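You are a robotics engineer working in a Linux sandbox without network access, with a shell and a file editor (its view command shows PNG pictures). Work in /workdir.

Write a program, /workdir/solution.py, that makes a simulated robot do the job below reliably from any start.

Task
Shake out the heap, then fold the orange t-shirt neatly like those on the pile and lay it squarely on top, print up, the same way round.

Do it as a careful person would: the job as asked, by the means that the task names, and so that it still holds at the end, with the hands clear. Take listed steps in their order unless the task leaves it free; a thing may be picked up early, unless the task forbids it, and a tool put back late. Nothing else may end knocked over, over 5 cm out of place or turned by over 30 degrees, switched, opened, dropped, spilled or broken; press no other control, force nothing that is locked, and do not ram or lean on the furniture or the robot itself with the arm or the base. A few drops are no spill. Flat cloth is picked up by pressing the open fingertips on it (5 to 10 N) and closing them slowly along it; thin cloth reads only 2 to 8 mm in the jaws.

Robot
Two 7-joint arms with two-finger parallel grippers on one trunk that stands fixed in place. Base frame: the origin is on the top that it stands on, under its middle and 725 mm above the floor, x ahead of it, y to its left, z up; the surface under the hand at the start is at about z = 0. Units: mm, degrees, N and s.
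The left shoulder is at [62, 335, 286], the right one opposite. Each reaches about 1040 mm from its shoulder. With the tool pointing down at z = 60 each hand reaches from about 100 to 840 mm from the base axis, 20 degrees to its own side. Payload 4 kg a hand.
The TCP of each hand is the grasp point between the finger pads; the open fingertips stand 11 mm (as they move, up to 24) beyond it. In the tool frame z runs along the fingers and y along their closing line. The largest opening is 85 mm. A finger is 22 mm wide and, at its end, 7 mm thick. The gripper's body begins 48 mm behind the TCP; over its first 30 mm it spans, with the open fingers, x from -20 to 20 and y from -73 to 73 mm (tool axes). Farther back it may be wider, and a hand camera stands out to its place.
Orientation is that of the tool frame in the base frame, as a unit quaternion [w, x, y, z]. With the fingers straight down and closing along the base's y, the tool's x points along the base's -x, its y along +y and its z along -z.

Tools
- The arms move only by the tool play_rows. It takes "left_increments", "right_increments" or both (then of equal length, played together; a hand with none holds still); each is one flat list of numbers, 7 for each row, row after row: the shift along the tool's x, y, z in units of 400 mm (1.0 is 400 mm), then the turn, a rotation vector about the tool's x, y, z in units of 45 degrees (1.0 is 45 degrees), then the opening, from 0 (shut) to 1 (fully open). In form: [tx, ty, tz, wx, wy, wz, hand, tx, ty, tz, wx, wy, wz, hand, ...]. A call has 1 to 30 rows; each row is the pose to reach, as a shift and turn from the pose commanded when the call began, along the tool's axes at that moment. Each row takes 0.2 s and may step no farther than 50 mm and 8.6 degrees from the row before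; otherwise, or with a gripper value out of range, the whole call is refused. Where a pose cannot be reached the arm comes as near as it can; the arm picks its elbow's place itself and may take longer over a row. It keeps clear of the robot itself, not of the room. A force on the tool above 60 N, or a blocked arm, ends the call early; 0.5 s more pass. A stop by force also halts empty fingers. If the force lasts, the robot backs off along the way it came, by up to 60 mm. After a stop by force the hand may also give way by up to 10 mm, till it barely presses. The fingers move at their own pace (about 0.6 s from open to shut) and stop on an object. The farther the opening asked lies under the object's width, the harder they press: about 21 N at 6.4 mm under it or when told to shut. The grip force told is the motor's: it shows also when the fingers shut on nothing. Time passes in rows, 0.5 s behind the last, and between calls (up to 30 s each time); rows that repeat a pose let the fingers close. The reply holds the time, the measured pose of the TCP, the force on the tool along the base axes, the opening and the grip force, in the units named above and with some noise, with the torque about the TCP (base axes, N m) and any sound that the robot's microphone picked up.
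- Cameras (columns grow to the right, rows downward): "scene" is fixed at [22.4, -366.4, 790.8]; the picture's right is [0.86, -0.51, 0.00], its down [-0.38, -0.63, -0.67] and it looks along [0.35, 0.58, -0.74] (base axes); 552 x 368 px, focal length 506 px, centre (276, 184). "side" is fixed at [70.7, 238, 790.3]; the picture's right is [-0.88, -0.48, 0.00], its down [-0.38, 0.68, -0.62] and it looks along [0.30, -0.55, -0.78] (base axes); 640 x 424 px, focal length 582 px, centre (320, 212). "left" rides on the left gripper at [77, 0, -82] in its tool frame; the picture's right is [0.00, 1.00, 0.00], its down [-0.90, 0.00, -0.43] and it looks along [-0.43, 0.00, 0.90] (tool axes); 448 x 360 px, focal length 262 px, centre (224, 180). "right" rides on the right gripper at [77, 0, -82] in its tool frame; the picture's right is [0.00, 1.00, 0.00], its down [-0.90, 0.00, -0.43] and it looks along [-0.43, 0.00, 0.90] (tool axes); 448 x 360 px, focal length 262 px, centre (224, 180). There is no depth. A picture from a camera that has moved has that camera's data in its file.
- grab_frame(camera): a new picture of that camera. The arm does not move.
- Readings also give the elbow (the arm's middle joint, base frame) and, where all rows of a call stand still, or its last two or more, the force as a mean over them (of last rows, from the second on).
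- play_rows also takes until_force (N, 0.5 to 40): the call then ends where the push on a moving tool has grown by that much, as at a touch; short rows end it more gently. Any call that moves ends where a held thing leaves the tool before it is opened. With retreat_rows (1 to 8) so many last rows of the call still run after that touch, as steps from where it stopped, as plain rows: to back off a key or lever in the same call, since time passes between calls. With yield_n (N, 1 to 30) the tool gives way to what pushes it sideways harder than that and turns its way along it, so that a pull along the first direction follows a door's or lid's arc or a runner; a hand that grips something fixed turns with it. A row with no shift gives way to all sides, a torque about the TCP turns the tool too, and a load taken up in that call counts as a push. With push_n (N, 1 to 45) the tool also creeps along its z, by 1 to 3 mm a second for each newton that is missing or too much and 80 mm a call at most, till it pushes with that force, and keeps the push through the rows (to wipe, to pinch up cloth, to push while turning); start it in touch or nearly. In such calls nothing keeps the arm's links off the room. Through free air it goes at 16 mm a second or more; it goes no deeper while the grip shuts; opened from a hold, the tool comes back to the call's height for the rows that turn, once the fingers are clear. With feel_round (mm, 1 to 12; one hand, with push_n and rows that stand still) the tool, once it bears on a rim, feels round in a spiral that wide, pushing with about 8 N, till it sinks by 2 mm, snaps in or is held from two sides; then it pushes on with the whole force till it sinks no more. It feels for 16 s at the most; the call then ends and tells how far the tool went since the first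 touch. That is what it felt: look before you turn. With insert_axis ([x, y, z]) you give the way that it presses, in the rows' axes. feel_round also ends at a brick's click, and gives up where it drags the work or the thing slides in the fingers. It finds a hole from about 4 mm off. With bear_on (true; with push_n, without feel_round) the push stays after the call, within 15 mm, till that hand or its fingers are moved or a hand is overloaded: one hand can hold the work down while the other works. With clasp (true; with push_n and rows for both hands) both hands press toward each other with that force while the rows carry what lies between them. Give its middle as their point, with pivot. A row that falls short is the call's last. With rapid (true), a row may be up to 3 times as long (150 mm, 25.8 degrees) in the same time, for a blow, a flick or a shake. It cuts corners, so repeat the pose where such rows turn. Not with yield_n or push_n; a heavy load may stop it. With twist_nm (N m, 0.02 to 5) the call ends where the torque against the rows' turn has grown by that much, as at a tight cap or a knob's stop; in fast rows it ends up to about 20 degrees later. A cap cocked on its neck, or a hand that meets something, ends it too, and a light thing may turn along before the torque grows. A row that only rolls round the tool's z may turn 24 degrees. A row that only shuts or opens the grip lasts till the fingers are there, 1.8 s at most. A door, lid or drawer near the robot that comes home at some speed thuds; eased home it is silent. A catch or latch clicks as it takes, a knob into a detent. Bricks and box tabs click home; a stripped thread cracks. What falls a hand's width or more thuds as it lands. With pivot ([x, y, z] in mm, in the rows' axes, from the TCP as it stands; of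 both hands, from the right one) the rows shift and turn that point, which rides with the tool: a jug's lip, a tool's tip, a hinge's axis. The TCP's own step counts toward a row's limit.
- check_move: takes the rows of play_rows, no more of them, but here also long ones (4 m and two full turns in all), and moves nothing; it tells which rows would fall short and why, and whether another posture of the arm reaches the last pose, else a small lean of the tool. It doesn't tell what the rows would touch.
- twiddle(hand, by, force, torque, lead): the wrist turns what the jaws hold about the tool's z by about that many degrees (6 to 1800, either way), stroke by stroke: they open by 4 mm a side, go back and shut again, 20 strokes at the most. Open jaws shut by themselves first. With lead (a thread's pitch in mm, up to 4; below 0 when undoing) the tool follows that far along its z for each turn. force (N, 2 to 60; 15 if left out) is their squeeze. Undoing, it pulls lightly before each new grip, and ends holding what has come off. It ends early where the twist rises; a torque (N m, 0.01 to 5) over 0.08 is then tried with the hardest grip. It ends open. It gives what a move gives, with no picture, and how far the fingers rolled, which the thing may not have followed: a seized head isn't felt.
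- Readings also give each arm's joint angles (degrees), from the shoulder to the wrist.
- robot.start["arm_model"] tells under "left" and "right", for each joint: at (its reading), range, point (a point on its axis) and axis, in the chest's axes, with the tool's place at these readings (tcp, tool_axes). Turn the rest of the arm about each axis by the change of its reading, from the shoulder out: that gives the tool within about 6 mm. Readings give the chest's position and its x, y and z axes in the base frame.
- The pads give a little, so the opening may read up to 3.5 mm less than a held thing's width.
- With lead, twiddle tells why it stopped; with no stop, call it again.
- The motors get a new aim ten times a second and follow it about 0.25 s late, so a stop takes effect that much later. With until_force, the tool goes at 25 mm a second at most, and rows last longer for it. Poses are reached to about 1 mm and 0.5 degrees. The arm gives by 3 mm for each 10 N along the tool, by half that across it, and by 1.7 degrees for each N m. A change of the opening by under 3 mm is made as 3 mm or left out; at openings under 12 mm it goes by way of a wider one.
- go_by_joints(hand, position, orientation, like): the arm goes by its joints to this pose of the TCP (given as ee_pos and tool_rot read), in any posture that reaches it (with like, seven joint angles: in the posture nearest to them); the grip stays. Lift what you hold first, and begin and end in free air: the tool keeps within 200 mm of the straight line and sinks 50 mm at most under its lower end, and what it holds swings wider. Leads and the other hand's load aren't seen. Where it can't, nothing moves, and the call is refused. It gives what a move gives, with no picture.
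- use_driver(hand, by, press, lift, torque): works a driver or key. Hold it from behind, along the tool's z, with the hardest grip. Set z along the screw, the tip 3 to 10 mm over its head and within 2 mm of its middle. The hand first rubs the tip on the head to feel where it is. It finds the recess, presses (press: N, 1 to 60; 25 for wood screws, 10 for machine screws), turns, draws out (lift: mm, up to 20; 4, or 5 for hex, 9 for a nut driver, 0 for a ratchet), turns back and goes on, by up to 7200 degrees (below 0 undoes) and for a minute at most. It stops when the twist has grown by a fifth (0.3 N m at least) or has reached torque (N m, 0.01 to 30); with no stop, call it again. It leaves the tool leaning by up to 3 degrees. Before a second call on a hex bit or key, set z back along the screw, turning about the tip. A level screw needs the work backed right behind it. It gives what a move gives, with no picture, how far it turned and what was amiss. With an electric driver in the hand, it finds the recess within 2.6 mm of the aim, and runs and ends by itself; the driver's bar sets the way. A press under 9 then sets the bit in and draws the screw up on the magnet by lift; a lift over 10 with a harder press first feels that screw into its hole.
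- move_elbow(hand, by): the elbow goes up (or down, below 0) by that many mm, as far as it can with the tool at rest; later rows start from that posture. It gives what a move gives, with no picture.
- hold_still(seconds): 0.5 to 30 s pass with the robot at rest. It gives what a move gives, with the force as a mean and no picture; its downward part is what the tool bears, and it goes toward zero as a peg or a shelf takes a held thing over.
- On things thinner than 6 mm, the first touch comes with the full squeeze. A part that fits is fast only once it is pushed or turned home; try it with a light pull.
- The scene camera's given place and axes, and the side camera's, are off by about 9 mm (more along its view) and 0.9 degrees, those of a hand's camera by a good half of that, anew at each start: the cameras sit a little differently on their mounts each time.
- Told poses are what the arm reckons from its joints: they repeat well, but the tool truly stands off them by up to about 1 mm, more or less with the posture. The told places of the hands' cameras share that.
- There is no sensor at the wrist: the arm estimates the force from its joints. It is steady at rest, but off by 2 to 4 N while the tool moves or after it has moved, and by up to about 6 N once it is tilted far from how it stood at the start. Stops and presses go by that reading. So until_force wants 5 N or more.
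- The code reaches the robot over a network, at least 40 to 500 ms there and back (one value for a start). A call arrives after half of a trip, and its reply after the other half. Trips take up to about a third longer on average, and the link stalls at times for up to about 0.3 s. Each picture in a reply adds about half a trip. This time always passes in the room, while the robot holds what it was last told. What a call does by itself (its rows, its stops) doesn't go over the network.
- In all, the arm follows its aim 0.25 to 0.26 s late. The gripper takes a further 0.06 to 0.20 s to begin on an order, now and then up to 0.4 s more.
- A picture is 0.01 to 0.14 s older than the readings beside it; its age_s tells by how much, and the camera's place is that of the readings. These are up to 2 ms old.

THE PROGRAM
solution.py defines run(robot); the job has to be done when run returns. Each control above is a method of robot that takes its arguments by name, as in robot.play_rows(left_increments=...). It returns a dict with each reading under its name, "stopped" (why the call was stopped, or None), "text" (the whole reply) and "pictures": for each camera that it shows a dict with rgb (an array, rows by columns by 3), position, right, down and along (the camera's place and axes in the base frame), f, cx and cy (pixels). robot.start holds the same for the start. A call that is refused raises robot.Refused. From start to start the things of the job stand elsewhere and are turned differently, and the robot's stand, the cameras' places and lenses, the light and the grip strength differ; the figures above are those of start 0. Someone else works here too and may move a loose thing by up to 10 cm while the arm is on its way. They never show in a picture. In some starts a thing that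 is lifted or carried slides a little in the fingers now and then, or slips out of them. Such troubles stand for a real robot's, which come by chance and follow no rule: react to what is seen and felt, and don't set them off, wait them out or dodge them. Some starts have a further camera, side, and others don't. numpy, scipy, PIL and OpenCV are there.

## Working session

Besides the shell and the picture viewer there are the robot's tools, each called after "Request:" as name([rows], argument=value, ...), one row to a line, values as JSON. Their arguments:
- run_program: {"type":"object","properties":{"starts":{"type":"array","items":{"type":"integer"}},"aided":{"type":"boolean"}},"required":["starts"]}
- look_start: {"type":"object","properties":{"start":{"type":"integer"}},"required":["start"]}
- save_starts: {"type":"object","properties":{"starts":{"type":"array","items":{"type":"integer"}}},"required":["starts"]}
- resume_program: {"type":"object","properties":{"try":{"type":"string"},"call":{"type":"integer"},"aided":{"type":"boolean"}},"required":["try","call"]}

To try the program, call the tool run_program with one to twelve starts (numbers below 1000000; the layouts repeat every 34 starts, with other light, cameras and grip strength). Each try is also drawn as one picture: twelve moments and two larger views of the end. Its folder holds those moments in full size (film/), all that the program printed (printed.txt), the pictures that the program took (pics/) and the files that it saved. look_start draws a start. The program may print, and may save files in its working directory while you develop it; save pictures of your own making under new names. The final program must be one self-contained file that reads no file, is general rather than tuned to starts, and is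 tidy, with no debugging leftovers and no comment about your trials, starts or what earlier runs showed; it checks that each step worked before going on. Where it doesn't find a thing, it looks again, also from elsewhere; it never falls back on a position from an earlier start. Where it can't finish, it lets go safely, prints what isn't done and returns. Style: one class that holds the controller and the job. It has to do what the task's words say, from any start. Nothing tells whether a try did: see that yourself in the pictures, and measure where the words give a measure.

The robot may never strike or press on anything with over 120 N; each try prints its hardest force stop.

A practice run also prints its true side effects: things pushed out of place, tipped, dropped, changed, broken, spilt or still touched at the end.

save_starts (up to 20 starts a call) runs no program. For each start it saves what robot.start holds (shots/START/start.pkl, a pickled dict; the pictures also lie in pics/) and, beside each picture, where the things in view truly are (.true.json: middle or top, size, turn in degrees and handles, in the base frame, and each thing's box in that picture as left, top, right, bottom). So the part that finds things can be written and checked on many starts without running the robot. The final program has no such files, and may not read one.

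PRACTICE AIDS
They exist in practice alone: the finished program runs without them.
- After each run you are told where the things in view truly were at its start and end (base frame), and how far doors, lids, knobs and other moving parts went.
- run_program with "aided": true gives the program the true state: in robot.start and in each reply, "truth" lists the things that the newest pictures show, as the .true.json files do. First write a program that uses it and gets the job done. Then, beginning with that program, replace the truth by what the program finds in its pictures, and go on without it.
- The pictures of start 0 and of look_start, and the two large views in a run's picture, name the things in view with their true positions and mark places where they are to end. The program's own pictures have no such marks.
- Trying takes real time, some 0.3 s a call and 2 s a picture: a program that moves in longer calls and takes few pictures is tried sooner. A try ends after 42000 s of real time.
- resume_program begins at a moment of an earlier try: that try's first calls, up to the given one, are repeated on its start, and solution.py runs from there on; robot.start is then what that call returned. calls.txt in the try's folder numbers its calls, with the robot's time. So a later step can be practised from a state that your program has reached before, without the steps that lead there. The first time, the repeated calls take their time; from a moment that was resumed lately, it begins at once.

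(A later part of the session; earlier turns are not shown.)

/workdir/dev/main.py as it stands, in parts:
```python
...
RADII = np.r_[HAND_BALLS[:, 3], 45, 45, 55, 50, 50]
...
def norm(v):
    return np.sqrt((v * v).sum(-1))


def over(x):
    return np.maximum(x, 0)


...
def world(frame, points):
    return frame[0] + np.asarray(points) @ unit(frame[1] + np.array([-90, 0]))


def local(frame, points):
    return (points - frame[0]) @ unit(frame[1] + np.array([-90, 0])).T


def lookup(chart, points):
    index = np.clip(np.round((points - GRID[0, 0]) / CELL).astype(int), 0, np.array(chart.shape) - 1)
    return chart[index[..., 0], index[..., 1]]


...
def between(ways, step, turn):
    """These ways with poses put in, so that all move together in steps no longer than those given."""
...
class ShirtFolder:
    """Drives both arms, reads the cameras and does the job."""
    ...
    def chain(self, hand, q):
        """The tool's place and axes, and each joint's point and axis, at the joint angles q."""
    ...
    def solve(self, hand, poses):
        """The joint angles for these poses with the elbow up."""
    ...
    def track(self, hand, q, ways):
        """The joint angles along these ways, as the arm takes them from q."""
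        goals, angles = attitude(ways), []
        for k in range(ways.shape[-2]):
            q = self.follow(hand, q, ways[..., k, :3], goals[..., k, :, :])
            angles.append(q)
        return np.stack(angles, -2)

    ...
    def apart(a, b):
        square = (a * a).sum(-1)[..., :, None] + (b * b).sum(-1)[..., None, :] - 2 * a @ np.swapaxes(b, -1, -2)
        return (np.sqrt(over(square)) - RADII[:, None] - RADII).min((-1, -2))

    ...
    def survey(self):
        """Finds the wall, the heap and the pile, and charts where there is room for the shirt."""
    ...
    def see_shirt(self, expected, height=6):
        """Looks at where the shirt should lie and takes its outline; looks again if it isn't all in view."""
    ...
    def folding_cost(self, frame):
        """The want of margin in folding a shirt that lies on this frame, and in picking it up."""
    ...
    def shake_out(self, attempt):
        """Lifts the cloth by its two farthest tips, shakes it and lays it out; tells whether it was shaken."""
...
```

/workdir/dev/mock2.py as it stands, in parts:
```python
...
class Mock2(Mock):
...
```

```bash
            plan, want, hands = self.plan_fold(line, edges.values(), [insets[k] + 4 * attempt for k in edges], landing)
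            spots = {hand: (world(line, edge), unit(line[1])) for hand, edge in zip(hands, edges.values())}
            if self.pinch(plan, want, spots, check=attempt < 2):
                self.lay({hand: plan[hand][2:-2] for hand in hands})
            self.see_shirt(self.cloth, landing)
        if self.overhang(line, bands):
            raise RuntimeError("a fold doesn't stay")

    def stack(self, frame):
        """Lays the folded shirt on the pile."""
        for attempt in range(3):
            self.study_pile(self.pile[0])
            x, y = local(frame, self.cloth).T
            middle = np.percentile(x, (3, 97)).mean()
            low, high = y[np.abs(x - middle) < 20].min(), y.max()
            bundle = (world(frame, (middle, low)), frame[1])
            plan, want, hand = self.plan_carry(bundle, high - low, CARRY_DEPTH + 4 * attempt)
            if self.pinch(plan, want, {hand: (bundle[0], unit(frame[1]))}, check=attempt < 2):
                if not self.lay({hand: plan[hand][2:-2]}):
                    raise RuntimeError("the folded shirt slipped out of the fingers")
                return
            self.see_shirt(self.cloth, 18)
        raise RuntimeError("the folded shirt can't be picked up")

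    def inspect(self):
        """Checks that the shirt lies print up within the pile's edges."""
        picture, = self.look_at({self.carrier(self.pile[0]): np.r_[self.pile[0], self.pile_top]}, 380)
        seen = self.printed_patch(picture, self.pile_top + 20, self.pile[0])
        if seen is None or np.percentile(self.off_pile(seen[0]), 99.8) > 25:
            raise RuntimeError("the shirt doesn't lie squarely on the pile")

    def work(self):
        self.survey()
        frame, length = self.spread()
        for side in (-1, 1):
            bands = side * np.array([(14, 36), (0.55 * length, 0.9 * length)])
            self.fold(self.side_line(frame, side), bands, (INSET, SLEEVE_INSET), 10)
        frame, length = self.align(frame)
        bands = np.array([(-HALF_GRIP - 10, -HALF_GRIP + 10), (HALF_GRIP - 10, HALF_GRIP + 10)])
        self.fold(self.cross_line(frame, length), bands, (INSET + 4, INSET + 4), 22)
        self.stack(frame)
        self.inspect()

    def run(self):
        try:
            self.work()
        except (RuntimeError, self.robot.Refused) as trouble:
            print("Not done: the shirt isn't neatly on the pile, because", trouble)
            shut = [hand for hand in HANDS if self.opening[hand] < AJAR]
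            if shut:
                self.let_go(shut)


def run(robot):
    ShirtFolder(robot).run()
E
cat > dev/wrap.py <<'E'


# ======== DEV
import os, time, traceback, sys
VARIANTS = {}
exec(open('/workdir/dev/variants.py').read())
def run(robot):
    mock = hasattr(type(robot), 'mock')
    st = robot.mock if mock else int(os.getcwd().split('start')[1].split('_')[0])
    out = sys.stdout if mock else open('log.txt', 'w'); t0 = time.time()
    globals().update(VARIANTS.get(st, {})); globals().update(VARIANTS.get('all', {}))
    job = ShirtFolder(robot); truth = {}
    def say(*a): print(f"[{time.time()-t0:4.0f} {job.now['time']:5.1f}]", *a, file=out, flush=True)
    say(st, VARIANTS.get(st))
    def R(x):
        if isinstance(x, dict): return {k: R(v) for k, v in x.items()}
        if isinstance(x, (tuple, list)): return [R(v) for v in x]
        if isinstance(x, np.ndarray): return np.round(x).astype(int).tolist() if x.size < 12 else '..'
        return round(float(x)) if isinstance(x, (float, np.floating)) else x
    def spy(name, show):
        f = getattr(job, name)
        def g(*a, **k):
            r = f(*a, **k); s = show(r, *a, **k)
            if s is not None: say(name, s)
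            return r
        setattr(job, name, g)
    grab = robot.grab_frame; shots = []
    def picture(hand):
        r = grab(camera=hand); shots.append(hand)
        for t in r.get('truth') or []:
            if t['name'] == 'orange t-shirt' or t['name'].startswith('folded') and t['centre'][2] > 28: truth[t['name'][0]] = t
        return r['pictures'][hand]
    job.picture = picture
    W = lambda: [job.now[h + '_grip_width'] for h in HANDS]
    def T():
        t = truth.get('o'); return '' if t is None else f"T own{R([c[:2] for c in t['own_corners']])} neck{R(t['neck'])} open{t['lies_open']} top{t['top_z']}"
    def note(r, rows, **k):
        l = [x[:150] for x in job.now['text'].split('\n') if 'stopped' in x or 'reach' in x or 'leant' in x or 'sound' in x.lower() or 'thud' in x]
        return l or None
    spy('play', note)
    spy('swing', lambda r, h, q: (h, r, R(np.abs(job.joints(h) - q).max())))
    spy('route', lambda r, e, d: None if len(r) < 3 and job.route_margin(r) > 16 else ([''.join(h[0] for h in l) for l in r], R(job.route_margin(r))))
    spy('study_pile', lambda r, n: (R(job.pile), R(job.pile_size), R(job.pile_top), 'T', 'f' in truth and (truth['f']['centre'], truth['f']['yaw'] + 90)))
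    spy('survey', lambda r: ('wall', R(job.wall[0] @ unit(job.wall[1])), R(job.wall[1])))
    spy('choose_place', lambda r, *a: (R(world(r, (0, 215))), r[1], 'room', R(lookup(job.space, job.pattern(r)).min()), 'fold', R(job.folding_cost(r)), 'n', len(job.folding_costs)))
    spy('pinch', lambda r, plan, want, edges, **k: (r, 'want', R(want), W(), {h[0]: (R(e[0]), R(norm(plan[h][1, 4:6])), R(norm(plan[h][-3, 4:6]))) for h, e in edges.items()}))
    spy('edge_is_there', lambda r, *a: None if r else a[0] + ' NO')
    spy('shake', lambda r, h: (W(), 'span', R(norm(job.pose('left')[:3] - job.pose('right')[:3]))))
    spy('lay', lambda r, *a, **k: None if r else 'LOST')
    def seen(r, *a):
        np.save(f'cloth{len(shots)}.npy', job.cloth.astype('f4')) if not mock else None
        return f"#{len(shots)} area {len(job.cloth) * CELL ** 2 / 1000:.0f} print {job.print_up} " + T()
    spy('see_shirt', seen)
    spy('find_hem', lambda r: str(R(r)))
    spy('align', lambda r, f: R(r))
    spy('lies_flat', lambda r, *a: r)
    spy('overhang', lambda r, *a: R(r) or None)
    def charted(r, p):
        if not mock or os.environ.get('CHART'): cv2.imwrite(f'space{st}.png', np.clip(128 + job.space * 2, 0, 255).astype('u1')[::-1, ::-1])
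    spy('chart_table', charted)
    extra(job, say, spy, truth, R, T)
    try:
        job.run()
    except Exception:
        say(traceback.format_exc()[-900:]); print('crash')
    say('end', T(), truth.get('o', {}).get('corners'))
E
cat > dev/variants.py <<'E'
def extra(job, say, spy, truth, R, T): pass
E
cat > dev/mock2.py <<'E'
# kinematic mock with drawn pictures and a toy shirt
import sys,os,pickle,json,glob,importlib.util; sys.path.insert(0,'/workdir/dev')
from mock import *
from main import GRID,CELL,world,local,PATTERN,unit as U,bearing,norm
def load(path):
    sp=importlib.util.spec_from_file_location('sol',path); m=importlib.util.module_from_spec(sp); sp.loader.exec_module(m); return m
PILES={21:((-20,-600),0),23:((-60,-500),0)}
if os.path.exists('/workdir/dev/piles.json'): PILES.update({int(k):v for k,v in json.load(open('/workdir/dev/piles.json')).items()})
class Mock2(Mock):
    mock=0
    def __init__(s,st):
        super().__init__(st); s.a,s.n,s.tt,s.wd,s.re=table(st); T=s.start['truth']
        p=[x for x in T if x['name'].startswith('folded') and x['centre'][2]>28]
        s.pile=(np.array(p[0]['centre'][:2]),p[0]['yaw']+90) if p else (np.array(PILES[st%34][0],float),PILES[st%34][1])
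        h=[x for x in T if x['name'].startswith('orange')][0]; c=np.array(h['centre'][:2]); ax=bearing(np.array(h['own_corners'][2][:2])-c)
        s.shirt=[world((c,ax),[(0,132),(30,110),(85,30),(80,-50),(25,-95),(5,-120),(-20,-90),(-85,-40),(-80,40),(-25,105)])]; s.book=None; s.stage=0; s.held={}; s.z=8
    def tips(s): 
        out={}
        for h in HANDS: p,R,_,_=s.arm[h].fk(s.q[h]); out[h]=p+24*R[:,2]
        return out
    def play_rows(s,**k):
        before=s.tips(); w0=dict(s.w); r=super().play_rows(**k); now=s.tips()
        for h in HANDS:
            if w0[h]>1 and s.w[h]<1: s.held[h]=now[h][:2]
        if s.held and all(s.w[h]>1 for h in s.held):
            rel={h:before[h][:2] for h in s.held}; s.stage+=1; box=lambda x0,x1,y0,y1:[(x0,y0),(x1,y0),(x1,y1),(x0,y1)]
            if s.stage<=2:
                hd=bearing(rel['left']-rel['right'])+90; mid=(rel['left']+rel['right'])/2
                if s.stage==1: s.f=(mid-U(hd)*345,hd); s.shirt=[world(s.f,box(-160,160,80,350)),world(s.f,[(-230,345),(230,345),(160,290),(-160,290)])]; s.book=world(s.f,box(-55,55,300,345))
                else: s.f=(mid-U(hd)*26,hd); H=PATTERN*[189,229]; s.shirt=[world(s.f,np.r_[H,H[::-1]*[-1,1]])]; s.book=None
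            elif s.stage<=4:
                P=local(s.f,s.shirt[0]); side=np.sign(local(s.f,next(iter(s.held.values())))[0]); P[:,0]=side*np.minimum(side*P[:,0],95); s.shirt=[world(s.f,P)]
            elif s.stage==5: P=local(s.f,s.shirt[0]); P[:,1]=np.maximum(P[:,1],200); s.shirt=[world(s.f,P)]; s.z=18
            else: s.shirt=[]
            s.held={}
        return r
    def grab_frame(s,camera):
        p,R,_,_=s.arm[camera].fk(s.q[camera]); pic=dict(position=p+R@[77,0,-82],right=R@[0,1,0],down=R@[-.903,0,-.43],along=R@[-.43,0,.903],f=262,cx=224,cy=180)
        im=np.full((360,448,3),(215,212,210),np.uint8)
        def poly(P,z,col):
            P=np.concatenate([np.linspace(a,b,12) for a,b in zip(P,np.roll(P,-1,0))]); d=np.c_[P,np.full(len(P),z)]-pic['position']; w=np.maximum(d@pic['along'],15)
            cv2.fillPoly(im,[np.round(np.c_[d@pic['right']/w*262+223.5,d@pic['down']/w*262+179.5]*8).astype(np.int32)],col,shift=3)
        TB=lambda d0,d1,v0,v1:np.array([s.n*(s.wd-d)+s.tt*(s.re+v) for d,v in ((d0,v0),(d0,v1),(d1,v1),(d1,v0))]); box=lambda x0,x1,y0,y1:[(x0,y0),(x1,y0),(x1,y1),(x0,y1)]
        poly(TB(0,800,0,1600),0,(190,155,105)); poly(TB(200,790,10,1590),0,(95,125,100)); poly(TB(200,370,70,305),10,(190,190,200))
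        for c,r in (((60,330),55),((60,-330),55),((-15,0),60)): poly(np.array(c)+r*U(np.arange(0,360,30)),0,(220,220,220))
        poly(world(s.pile,box(-110,110,-130,140)),6,(190,155,105))
        for P in s.shirt: poly(P,s.z,(215,120,55))
        if s.book is not None: poly(s.book,s.z,(240,240,240))
        poly(world(s.pile,box(-95,95,-115,115)),48,(215,120,55)); poly(world(s.pile,box(-55,55,-58,8)),48,(240,240,240))
        F=np.array([(0,300),(85,240),(105,215),(135,215),(135,270),(90,330),(90,360),(0,360)]); cv2.fillPoly(im,[F],(50,50,50)); cv2.fillPoly(im,[F*[-1,1]+[448,0]],(50,50,50))
        pic['rgb']=im; r=s.reply(); r['pictures']={camera:pic}; return r
if __name__=='__main__':
    os.makedirs('/tmp/m',exist_ok=True); os.chdir('/tmp/m')
    for st in map(int,sys.argv[1:]): load('/workdir/solution.py').run(Mock2(st))
E
cat dev/main.py dev/wrap.py > solution.py; python3 -c "import numpy;print(numpy.__version__)"; OMP_NUM_THREADS=1 timeout 500 python3 dev/mock2.py 4
```

```text
2.3.5
[   0   0.0] 4 None
[   0  10.6] swing ('left', True, 0)
[   0  13.6] swing ('right', True, 0)
[   1  19.9] swing ('right', True, 0)
[   1  21.2] study_pile ([[458, -536], 15], [193, 233], 48, 'T', False)
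[   1  21.2] survey ('wall', 549, 45)
[   1  23.3] see_shirt #6 area 29 print False 
[  14  23.3] choose_place ([323, -117], 225, 'room', 60, 'fold', 8, 'n', 60)
[  14  30.9] pinch (True, 'want', 0, [4, 4], {'l': ([357, -113], 0, 15), 'r': ([591, -199], 0, 15)})
[  14  39.2] shake ([4, 4], 'span', 425)
[  14  50.9] swing ('right', True, 0)
[  14  55.0] swing ('right', True, 0)
[  14  55.0] see_shirt #12 area 86 print False 
[  14  55.0] find_hem [[[418, -21], 226], 162]
[  14  55.0] align [[[417, -18], 228], 281]
[  16  55.0] choose_place ([343, -98], 210, 'room', 73, 'fold', 6, 'n', 60)
[  16  63.2] pinch (True, 'want', 0, [4, 4], {'r': ([517, -119], 0, 0), 'l': ([319, 78], 0, 0)})
[  16  76.0] see_shirt #16 area 144 print False 
[  16  76.0] find_hem [[[525, 7], 210], 162]
[  16  76.0] align [[[525, 5], 209], 431]
[  16  76.0] lies_flat True
[  16  76.0] overhang {0: [-25, -65], 1: [-299, -110]}
[  16  83.3] swing ('left', True, 0)
[  16  88.4] pinch (True, 'want', 0, [4, 4], {'l': ([583, -148], 10, 18), 'r': ([366, -322], 10, 32)})
[  16 101.2] swing ('left', True, 0)
[  16 104.2] swing ('right', True, 0)
[  17 104.2] see_shirt #20 area 112 print False 
[  17 104.2] overhang {0: [25, -67], 1: [296, -107]}
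[  17 115.4] swing ('left', True, 0)
[  17 118.4] swing ('right', True, 0)
[  17 123.5] pinch (True, 'want', 0, [4, 4], {'l': ([424, 135], 0, 30), 'r': ([168, 36], 10, 32)})
[  17 133.8] swing ('right', True, 0)
[  17 133.8] see_shirt #24 area 80 print False 
[  17 133.8] align [[[521, 5], 210], 426]
[  17 133.8] overhang {0: [-63, -187], 1: [61, -188]}
[  17 141.3] swing ('left', True, 0)
[  17 146.4] pinch (True, 'want', 0, [4, 4], {'r': ([556, -47], 40, 40), 'l': ([494, 60], 10, 32)})
[  17 160.1] swing ('left', True, 0)
[  17 163.1] swing ('right', True, 0)
[  18 163.1] see_shirt #28 area 43 print False 
[  18 169.6] swing ('left', True, 0)
[  18 172.6] swing ('right', True, 0)
[  18 173.9] study_pile ([[458, -536], 15], [193, 232], 48, 'T', False)
[  18 180.2] swing ('right', True, 0)
[  18 185.3] pinch (True, 'want', 0, [np.float64(85.0), 4], {'r': ([354, -91], 10, 18)})
[  18 200.9] swing ('right', True, 0)
[  18 200.9] end  None
```

```bash
cd /workdir; cat > dev/allmock.sh <<'E'
#!/bin/bash
# runs the mock on the given layouts (default all), two at a time
mkdir -p /tmp/m; L=${@:-$(seq 0 33)}
echo $L | tr ' ' '\n' | OMP_NUM_THREADS=1 OPENBLAS_NUM_THREADS=1 xargs -P2 -I{} sh -c 'python3 /workdir/dev/mock2.py {} > /tmp/m/{}.log 2>&1'
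for s in $L; do echo -n "$s: "; grep -E "choose_place|pinch|Not done|Error|route|False, " /tmp/m/$s.log | sed -E "s/^\[[^]]*\] //; s/pinch \(True, 'want', ([0-9]+).*/w\1/; s/choose_place \((.*), 'n', .*/(\1)/; s/'//g; s/, /,/g; s/route \((.*)\)/R\1/" | tr '\n' ' '; tail -1 /tmp/m/$s.log | cut -c1-12; done
E
chmod +x dev/allmock.sh; time dev/allmock.sh
```

```text
0: ([263,-38],210,room,-8,fold,89) Not done: the shirt isnt neatly on the pile,because the cloth lies out of the arms reach [  21  16.4]
1: ([382,-36],240,room,65,fold,40) w0 ([322,-16],240,room,50,fold,27) w10 w0 w0 R[r,r,l],22 w10 w3 [  21 198.0]
2: ([282,-59],210,room,-6,fold,85) Not done: the shirt isnt neatly on the pile,because the cloth lies out of the arms reach [  22  18.6]
3: ([321,37],105,room,39,fold,26) w0 ([322,-3],120,room,49,fold,25) w7 w0 w0 R[l,l,r],22 w13 R[r,l,r],22 w1 [  19 215.7]
4: ([323,-117],225,room,60,fold,8) w0 ([343,-98],210,room,73,fold,6) w0 w0 w0 w0 w0 [  19 200.9]
5: ([383,118],150,room,-2,fold,56) w0 ([303,159],165,room,20,fold,78) w0 R[r,l,l],23 w0 Not done: the shirt isnt neatly on the pile,because the cloth lies out of the arms reach [  15 116.4]
6: ([322,-118],225,room,62,fold,7) w0 ([322,-42],135,room,52,fold,5) w0 w0 w0 w5 w0 [  20 204.1]
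7: ([343,159],165,room,32,fold,102) w21 ([343,159],165,room,32,fold,102) w0 w0 Not done: the shirt isnt neatly on the pile,because the cloth lies out of the arms reach [  14 116.0]
8: ([283,-158],210,room,5,fold,60) Not done: the shirt isnt neatly on the pile,because the cloth lies out of the arms reach [  19  18.9]
9: ([323,-157],225,room,21,fold,97) Not done: the shirt isnt neatly on the pile,because the cloth lies out of the arms reach [  20  19.5]
10: ([282,-39],210,room,13,fold,28) Not done: the shirt isnt neatly on the pile,because the cloth lies out of the arms reach [  12  29.2]
11: ([303,-23],135,room,8,fold,7) R[r,l,r],20 w26 ([303,-23],135,room,8,fold,7) w0 w0 w0 R[r,l,r],21 w5 w21 [  24 224.4]
12: ([323,-78],210,room,48,fold,5) w25 ([323,-78],210,room,48,fold,5) w0 w0 w0 w0 w0 [  19 178.8]
13: ([363,-3],135,room,78,fold,4) w2 ([363,3],225,room,78,fold,2) w0 w0 w0 R[r,r,l],22 w2 w0 [  17 215.7]
14: ([303,-82],150,room,-4,fold,45) Not done: the shirt isnt neatly on the pile,because the cloth lies out of the arms reach [  21  26.2]
15: ([363,-3],135,room,78,fold,2) w2 ([363,-3],135,room,78,fold,2) w0 w0 w0 R[r,l,r],19 w1 w6 [  16 212.1]
16: ([282,-2],135,room,2,fold,17) Not done: the shirt isnt neatly on the pile,because the cloth lies out of the arms reach [  17  24.3]
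17: ([342,-99],210,room,51,fold,6) w5 ([342,-99],210,room,51,fold,6) w0 w4 w0 w0 w0 [  21 209.8]
18: ([303,-59],210,room,19,fold,18) Not done: the shirt isnt neatly on the pile,because the cloth lies out of the arms reach [  16  21.1]
19: ([262,-79],195,room,-5,fold,44) Not done: the shirt isnt neatly on the pile,because the cloth lies out of the arms reach [  23  29.7]
20: ([283,-38],210,room,13,fold,31) Not done: the shirt isnt neatly on the pile,because the cloth lies out of the arms reach [  17  24.5]
21: ([180,-79],255,room,-10,fold,124) Not done: the shirt isnt neatly on the pile,because the cloth lies out of the arms reach [  22  29.2]
22: ([322,17],120,room,52,fold,23) w19 ([322,17],120,room,52,fold,23) w3 w0 w0 R[r,l,r],22 R[r,l,r],17 w9 R[r,r,l],24 w1 [  21 202.4]
23: ([200,-79],255,room,10,fold,204) Not done: the shirt isnt neatly on the pile,because the cloth lies out of the arms reach [  20  32.4]
24: ([303,-62],150,room,2,fold,78) Not done: the shirt isnt neatly on the pile,because the cloth lies out of the arms reach [  21  23.7]
25: ([282,-42],135,room,2,fold,35) Not done: the shirt isnt neatly on the pile,because the cloth lies out of the arms reach [  21  16.3]
26: ([382,-81],150,room,8,fold,28) Not done: the shirt isnt neatly on the pile,because the cloth lies out of the arms reach [  22  22.0]
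27: ([283,-38],210,room,13,fold,28) Not done: the shirt isnt neatly on the pile,because the cloth lies out of the arms reach [  21  18.1]
28: ([323,-2],150,room,37,fold,62) Not done: the shirt isnt neatly on the pile,because the cloth lies out of the arms reach [  18  16.9]
29: ([283,-38],210,room,5,fold,34) Not done: the shirt isnt neatly on the pile,because the cloth lies out of the arms reach [  18  25.1]
30: ([282,-42],135,room,12,fold,9) Not done: the shirt isnt neatly on the pile,because the cloth lies out of the arms reach [  19  15.7]
31: ([323,-78],210,room,40,fold,9) w25 ([323,-43],135,room,31,fold,8) w0 w0 w0 w5 w0 [  22 212.4]
32: ([263,-23],135,room,-31,fold,48) Not done: the shirt isnt neatly on the pile,because the cloth lies out of the arms reach [  20  21.7]
33: ([282,-22],135,room,7,fold,11) w28 ([303,-58],210,room,22,fold,16) w0 w0 w0 w0 w0 [  22 205.8]
real	5m49.360s
user	10m41.800s
sys	0m8.441s
```

```bash
cd /workdir; cat > dev/why.py <<'E'
import sys; sys.path.insert(0,'/workdir/dev')
from main import *
import main, mock2
def parts(job,hand,q):
    balls=job.balls(hand,q); x,y,z=np.moveaxis(balls,-1,0); wall=-local(job.wall,balls[...,:2])[...,1]
    P={'wall':wall-RADII,'sill':np.hypot(over(wall-62),over(np.abs(z-185)-20))-RADII,
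       'foot':np.sqrt(over(np.abs(x+25)-65)**2+y**2+over(z-100)**2)-32-RADII,'mast':np.hypot(np.hypot(x+.3*over(z-110),y),over(z-900))-22-RADII}
    for side,s in job.shoulder.items():
        g=np.hypot(norm(balls[...,:2]-s[:2]),over(z-s[2]))-55-RADII
        if side==hand: g[...,11:]=999
        P['base'+side[0]]=g
    P['table']=z+15-RADII; P['things']=np.hypot(lookup(job.things,balls[...,:2]),over(z-45))+15-RADII; P['table'][...,0]=P['things'][...,0]=999
    low,high=job.arm[hand]['range'].T; P['joint']=3*np.minimum(q-low,high-q); P['stretch']=2*(q[...,3:4]-14); P['wrist']=2*(np.abs(q[...,5:6])-8)
    return P
def why(job,plan):
    out=[]; B={}
    for h,w in plan.items():
        poses=between(w,110,25); q=job.track(h,job.solve(h,w[0]),poses); B[h]=job.balls(h,q)
        for k,v in parts(job,h,q).items():
            if v.min()<21:
                i,j=np.unravel_index(v.argmin(),v.shape); out.append(f'{h[0]}:{k}{j}@{norm(w[:,:3]-poses[i,:3]).argmin()}/{len(w)}={v.min():.0f}')
        m=norm(job.chain(h,q)[0]-poses[:,:3]).max(); jp=np.abs(np.diff(q,axis=0)).max(initial=0)
        if m>4: out.append(f'{h[0]}:miss{m:.0f}')
        if jp>46: out.append(f'{h[0]}:jump{jp:.0f}')
    t=np.linspace(0,1,max(len(b) for b in B.values())); a=job.apart(*[b[np.round(t*(len(b)-1)).astype(int)] for b in B.values()])
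    if a.min()<21: out.append(f'apart@{t[a.argmin()]:.1f}={a.min():.0f}')
    return ' '.join(out)
if __name__=='__main__':
  for st in map(int,sys.argv[1:]):
    job=ShirtFolder(mock2.Mock2(st)); job.survey(); job.see_shirt(job.cloth,10)
    cp=job.choose_place; ch=job.choose
    def choose_place(h,cost):
        f=cp(h,cost); print(st,'place',np.round(world(f,(0,215))),f[1],'hem d',round(-local(job.wall,f[0])[1]))
        def spy(o):
            p,w=ch(o); print('    ',sys._getframe(1).f_code.co_name,round(w),why(job,p)); return p,w
        job.choose=spy; job.folding_costs={}; job.folding_cost(f); cost(f); raise KeyError
    job.choose_place=choose_place
    try: job.shake_out(0)
    except KeyError: pass
E
OMP_NUM_THREADS=1 python3 dev/why.py 0 5 10 28 > /tmp/a.txt & OMP_NUM_THREADS=1 python3 dev/why.py 1 23 9 > /tmp/b.txt; wait; cat /tmp/a.txt /tmp/b.txt | cut -c1-170
```

```text
0 place [263. -38.] 210 hem d 133
     share 6 apart@0.0=16
     share 42 r:sill4@4/6=4 apart@0.0=-1
     share 34 l:sill5@1/6=-12 l:wrist0@1/6=19
     share 38 l:foot4@2/6=-9 l:mast4@2/6=5 l:joint3@1/6=-1 l:wrist0@1/6=-4 r:sill5@4/6=15
     share 74 r:sill2@0/6=-22 r:foot3@3/6=-19 r:mast5@3/6=19 apart@0.8=-8
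     share 49 l:sill2@0/6=13 l:foot3@3/6=20 r:table4@3/6=-13 r:things4@4/6=5 apart@0.2=17
     folding_cost 0 
     plan_shake 51 l:foot2@7/10=5 l:mast10@7/10=14 l:joint3@6/10=4 r:joint3@7/10=-11 r:wrist0@7/10=9
     plan_relay 1 
5 place [383. 118.] 150 hem d 174
     share 16 apart@1.0=6
     share 0 
     share 146 l:joint6@5/6=17 l:wrist0@1/6=17 r:stretch0@0/6=-1 r:miss80 apart@0.1=-20
     share 26 r:sill4@1/6=7 r:stretch0@0/6=-1 r:miss6
     share 55 apart@0.0=-33
     share 30 r:joint3@4/6=16 r:wrist0@2/6=-3 apart@0.2=17
     folding_cost 0 
     plan_shake 0 
     plan_relay 0 
10 place [282. -39.] 210 hem d 168
     share 0 
     share 0 
     share 26 l:foot4@1/6=-4 l:mast4@1/6=17 l:joint3@1/6=1 l:wrist0@1/6=-3
     share 54 r:sill2@0/6=12 r:foot3@3/6=-3 apart@0.8=-8
     share 28 r:things4@1/6=-6 r:joint3@3/6=-6
     folding_cost 0 
     plan_shake 40 l:foot1@7/10=5 l:joint3@8/10=6 l:wrist0@7/10=13 r:joint3@7/10=-1 r:wrist0@7/10=11
     plan_relay 0 
28 place [323.  -2.] 150 hem d 264
     share 17 r:joint3@1/6=5 r:wrist0@1/6=19
     share 0 
     share 39 l:sill7@1/6=8 l:wrist0@1/6=11 apart@0.0=-3
     share 19 l:sill7@1/6=19 l:wrist0@1/6=17 r:sill7@1/6=8
     share 43 l:foot2@4/6=16 l:stretch0@0/6=11 apart@0.8=-10
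     share 55 l:wall10@0/6=5 l:sill4@0/6=-28 l:joint3@3/6=3 l:wrist0@3/6=-1 apart@0.2=17
     folding_cost 0 
     plan_shake 37 l:wrist0@7/10=15 r:joint3@8/10=-8 r:wrist0@7/10=9 apart@0.3=16
     plan_relay 0 
1 place [382. -36.] 240 hem d 208
     share 5 r:wrist0@1/6=19 apart@0.0=20
     share 107 r:sill2@0/6=-5 apart@0.1=-58
     share 0 
     share 35 l:sill4@0/6=-3 apart@0.0=12
     share 54 apart@0.3=-32
     folding_cost 0 
     plan_shake 0 
     plan_relay 4 l:wrist0@1/9=19
23 place [200. -79.] 255 hem d 192
     share 100 l:wall2@1/6=-3 l:sill8@1/6=-28 r:wall2@1/6=20 r:sill2@0/6=-22 r:joint3@3/6=-15 r:wrist0@3/6=-6 apart@0.0=16
     share 176 l:sill2@0/6=-16 l:stretch0@1/6=-9 l:miss24 r:wall6@0/6=-20 r:sill8@1/6=-46 r:wrist0@3/6=-10 apart@1.0=-26
     share 59 l:foot5@1/6=17 l:joint6@1/6=10 r:foot4@1/6=-25 r:mast4@1/6=-19 r:joint3@3/6=-16 r:wrist0@3/6=-10
     share 91 l:mast5@1/6=19 apart@0.9=-66
     share 45 l:sill5@1/6=4 r:foot4@2/6=12 r:mast4@2/6=-0 r:baser2@3/6=21 r:joint3@3/6=-0 apart@0.2=17
     share 90 l:baser2@4/6=12 l:joint3@1/6=-2 l:wrist0@1/6=-5 r:sill5@1/6=4 apart@0.0=-24
     folding_cost 0 
     plan_shake 75 l:foot2@8/10=11 l:mast5@6/10=-5 l:joint3@5/10=8 l:wrist0@1/10=19 r:wall5@5/10=-17 r:sill3@8/10=-25 r:joint6@1/10=18
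     plan_relay 62 l:foot2@1/9=2 l:mast4@5/9=-9 l:joint3@6/9=-24 l:wrist0@1/9=-14 r:sill5@6/9=7 r:wrist0@7/9=6
9 place [ 323. -157.] 225 hem d 115
     share 13 l:sill5@2/6=9
     share 80 l:stretch0@0/6=-4 l:miss26 r:sill5@2/6=8 apart@1.0=4
     share 25 l:sill5@4/6=9 r:foot2@1/6=16 apart@0.0=16
     share 77 l:foot1@1/6=16 l:wrist0@1/6=14 r:sill5@4/6=9 r:joint6@5/6=-18 apart@1.0=-7
     share 58 l:sill2@0/6=-8 l:wrist0@1/6=14 r:sill1@0/6=-6 r:mast10@4/6=4 r:joint3@3/6=11
     share 60 l:sill2@0/6=-7 r:sill2@0/6=-9 r:things4@3/6=9
     folding_cost 0 
     plan_shake 39 l:sill5@2/10=18 r:wrist0@1/10=16 apart@0.2=-9
     plan_relay 0 
```

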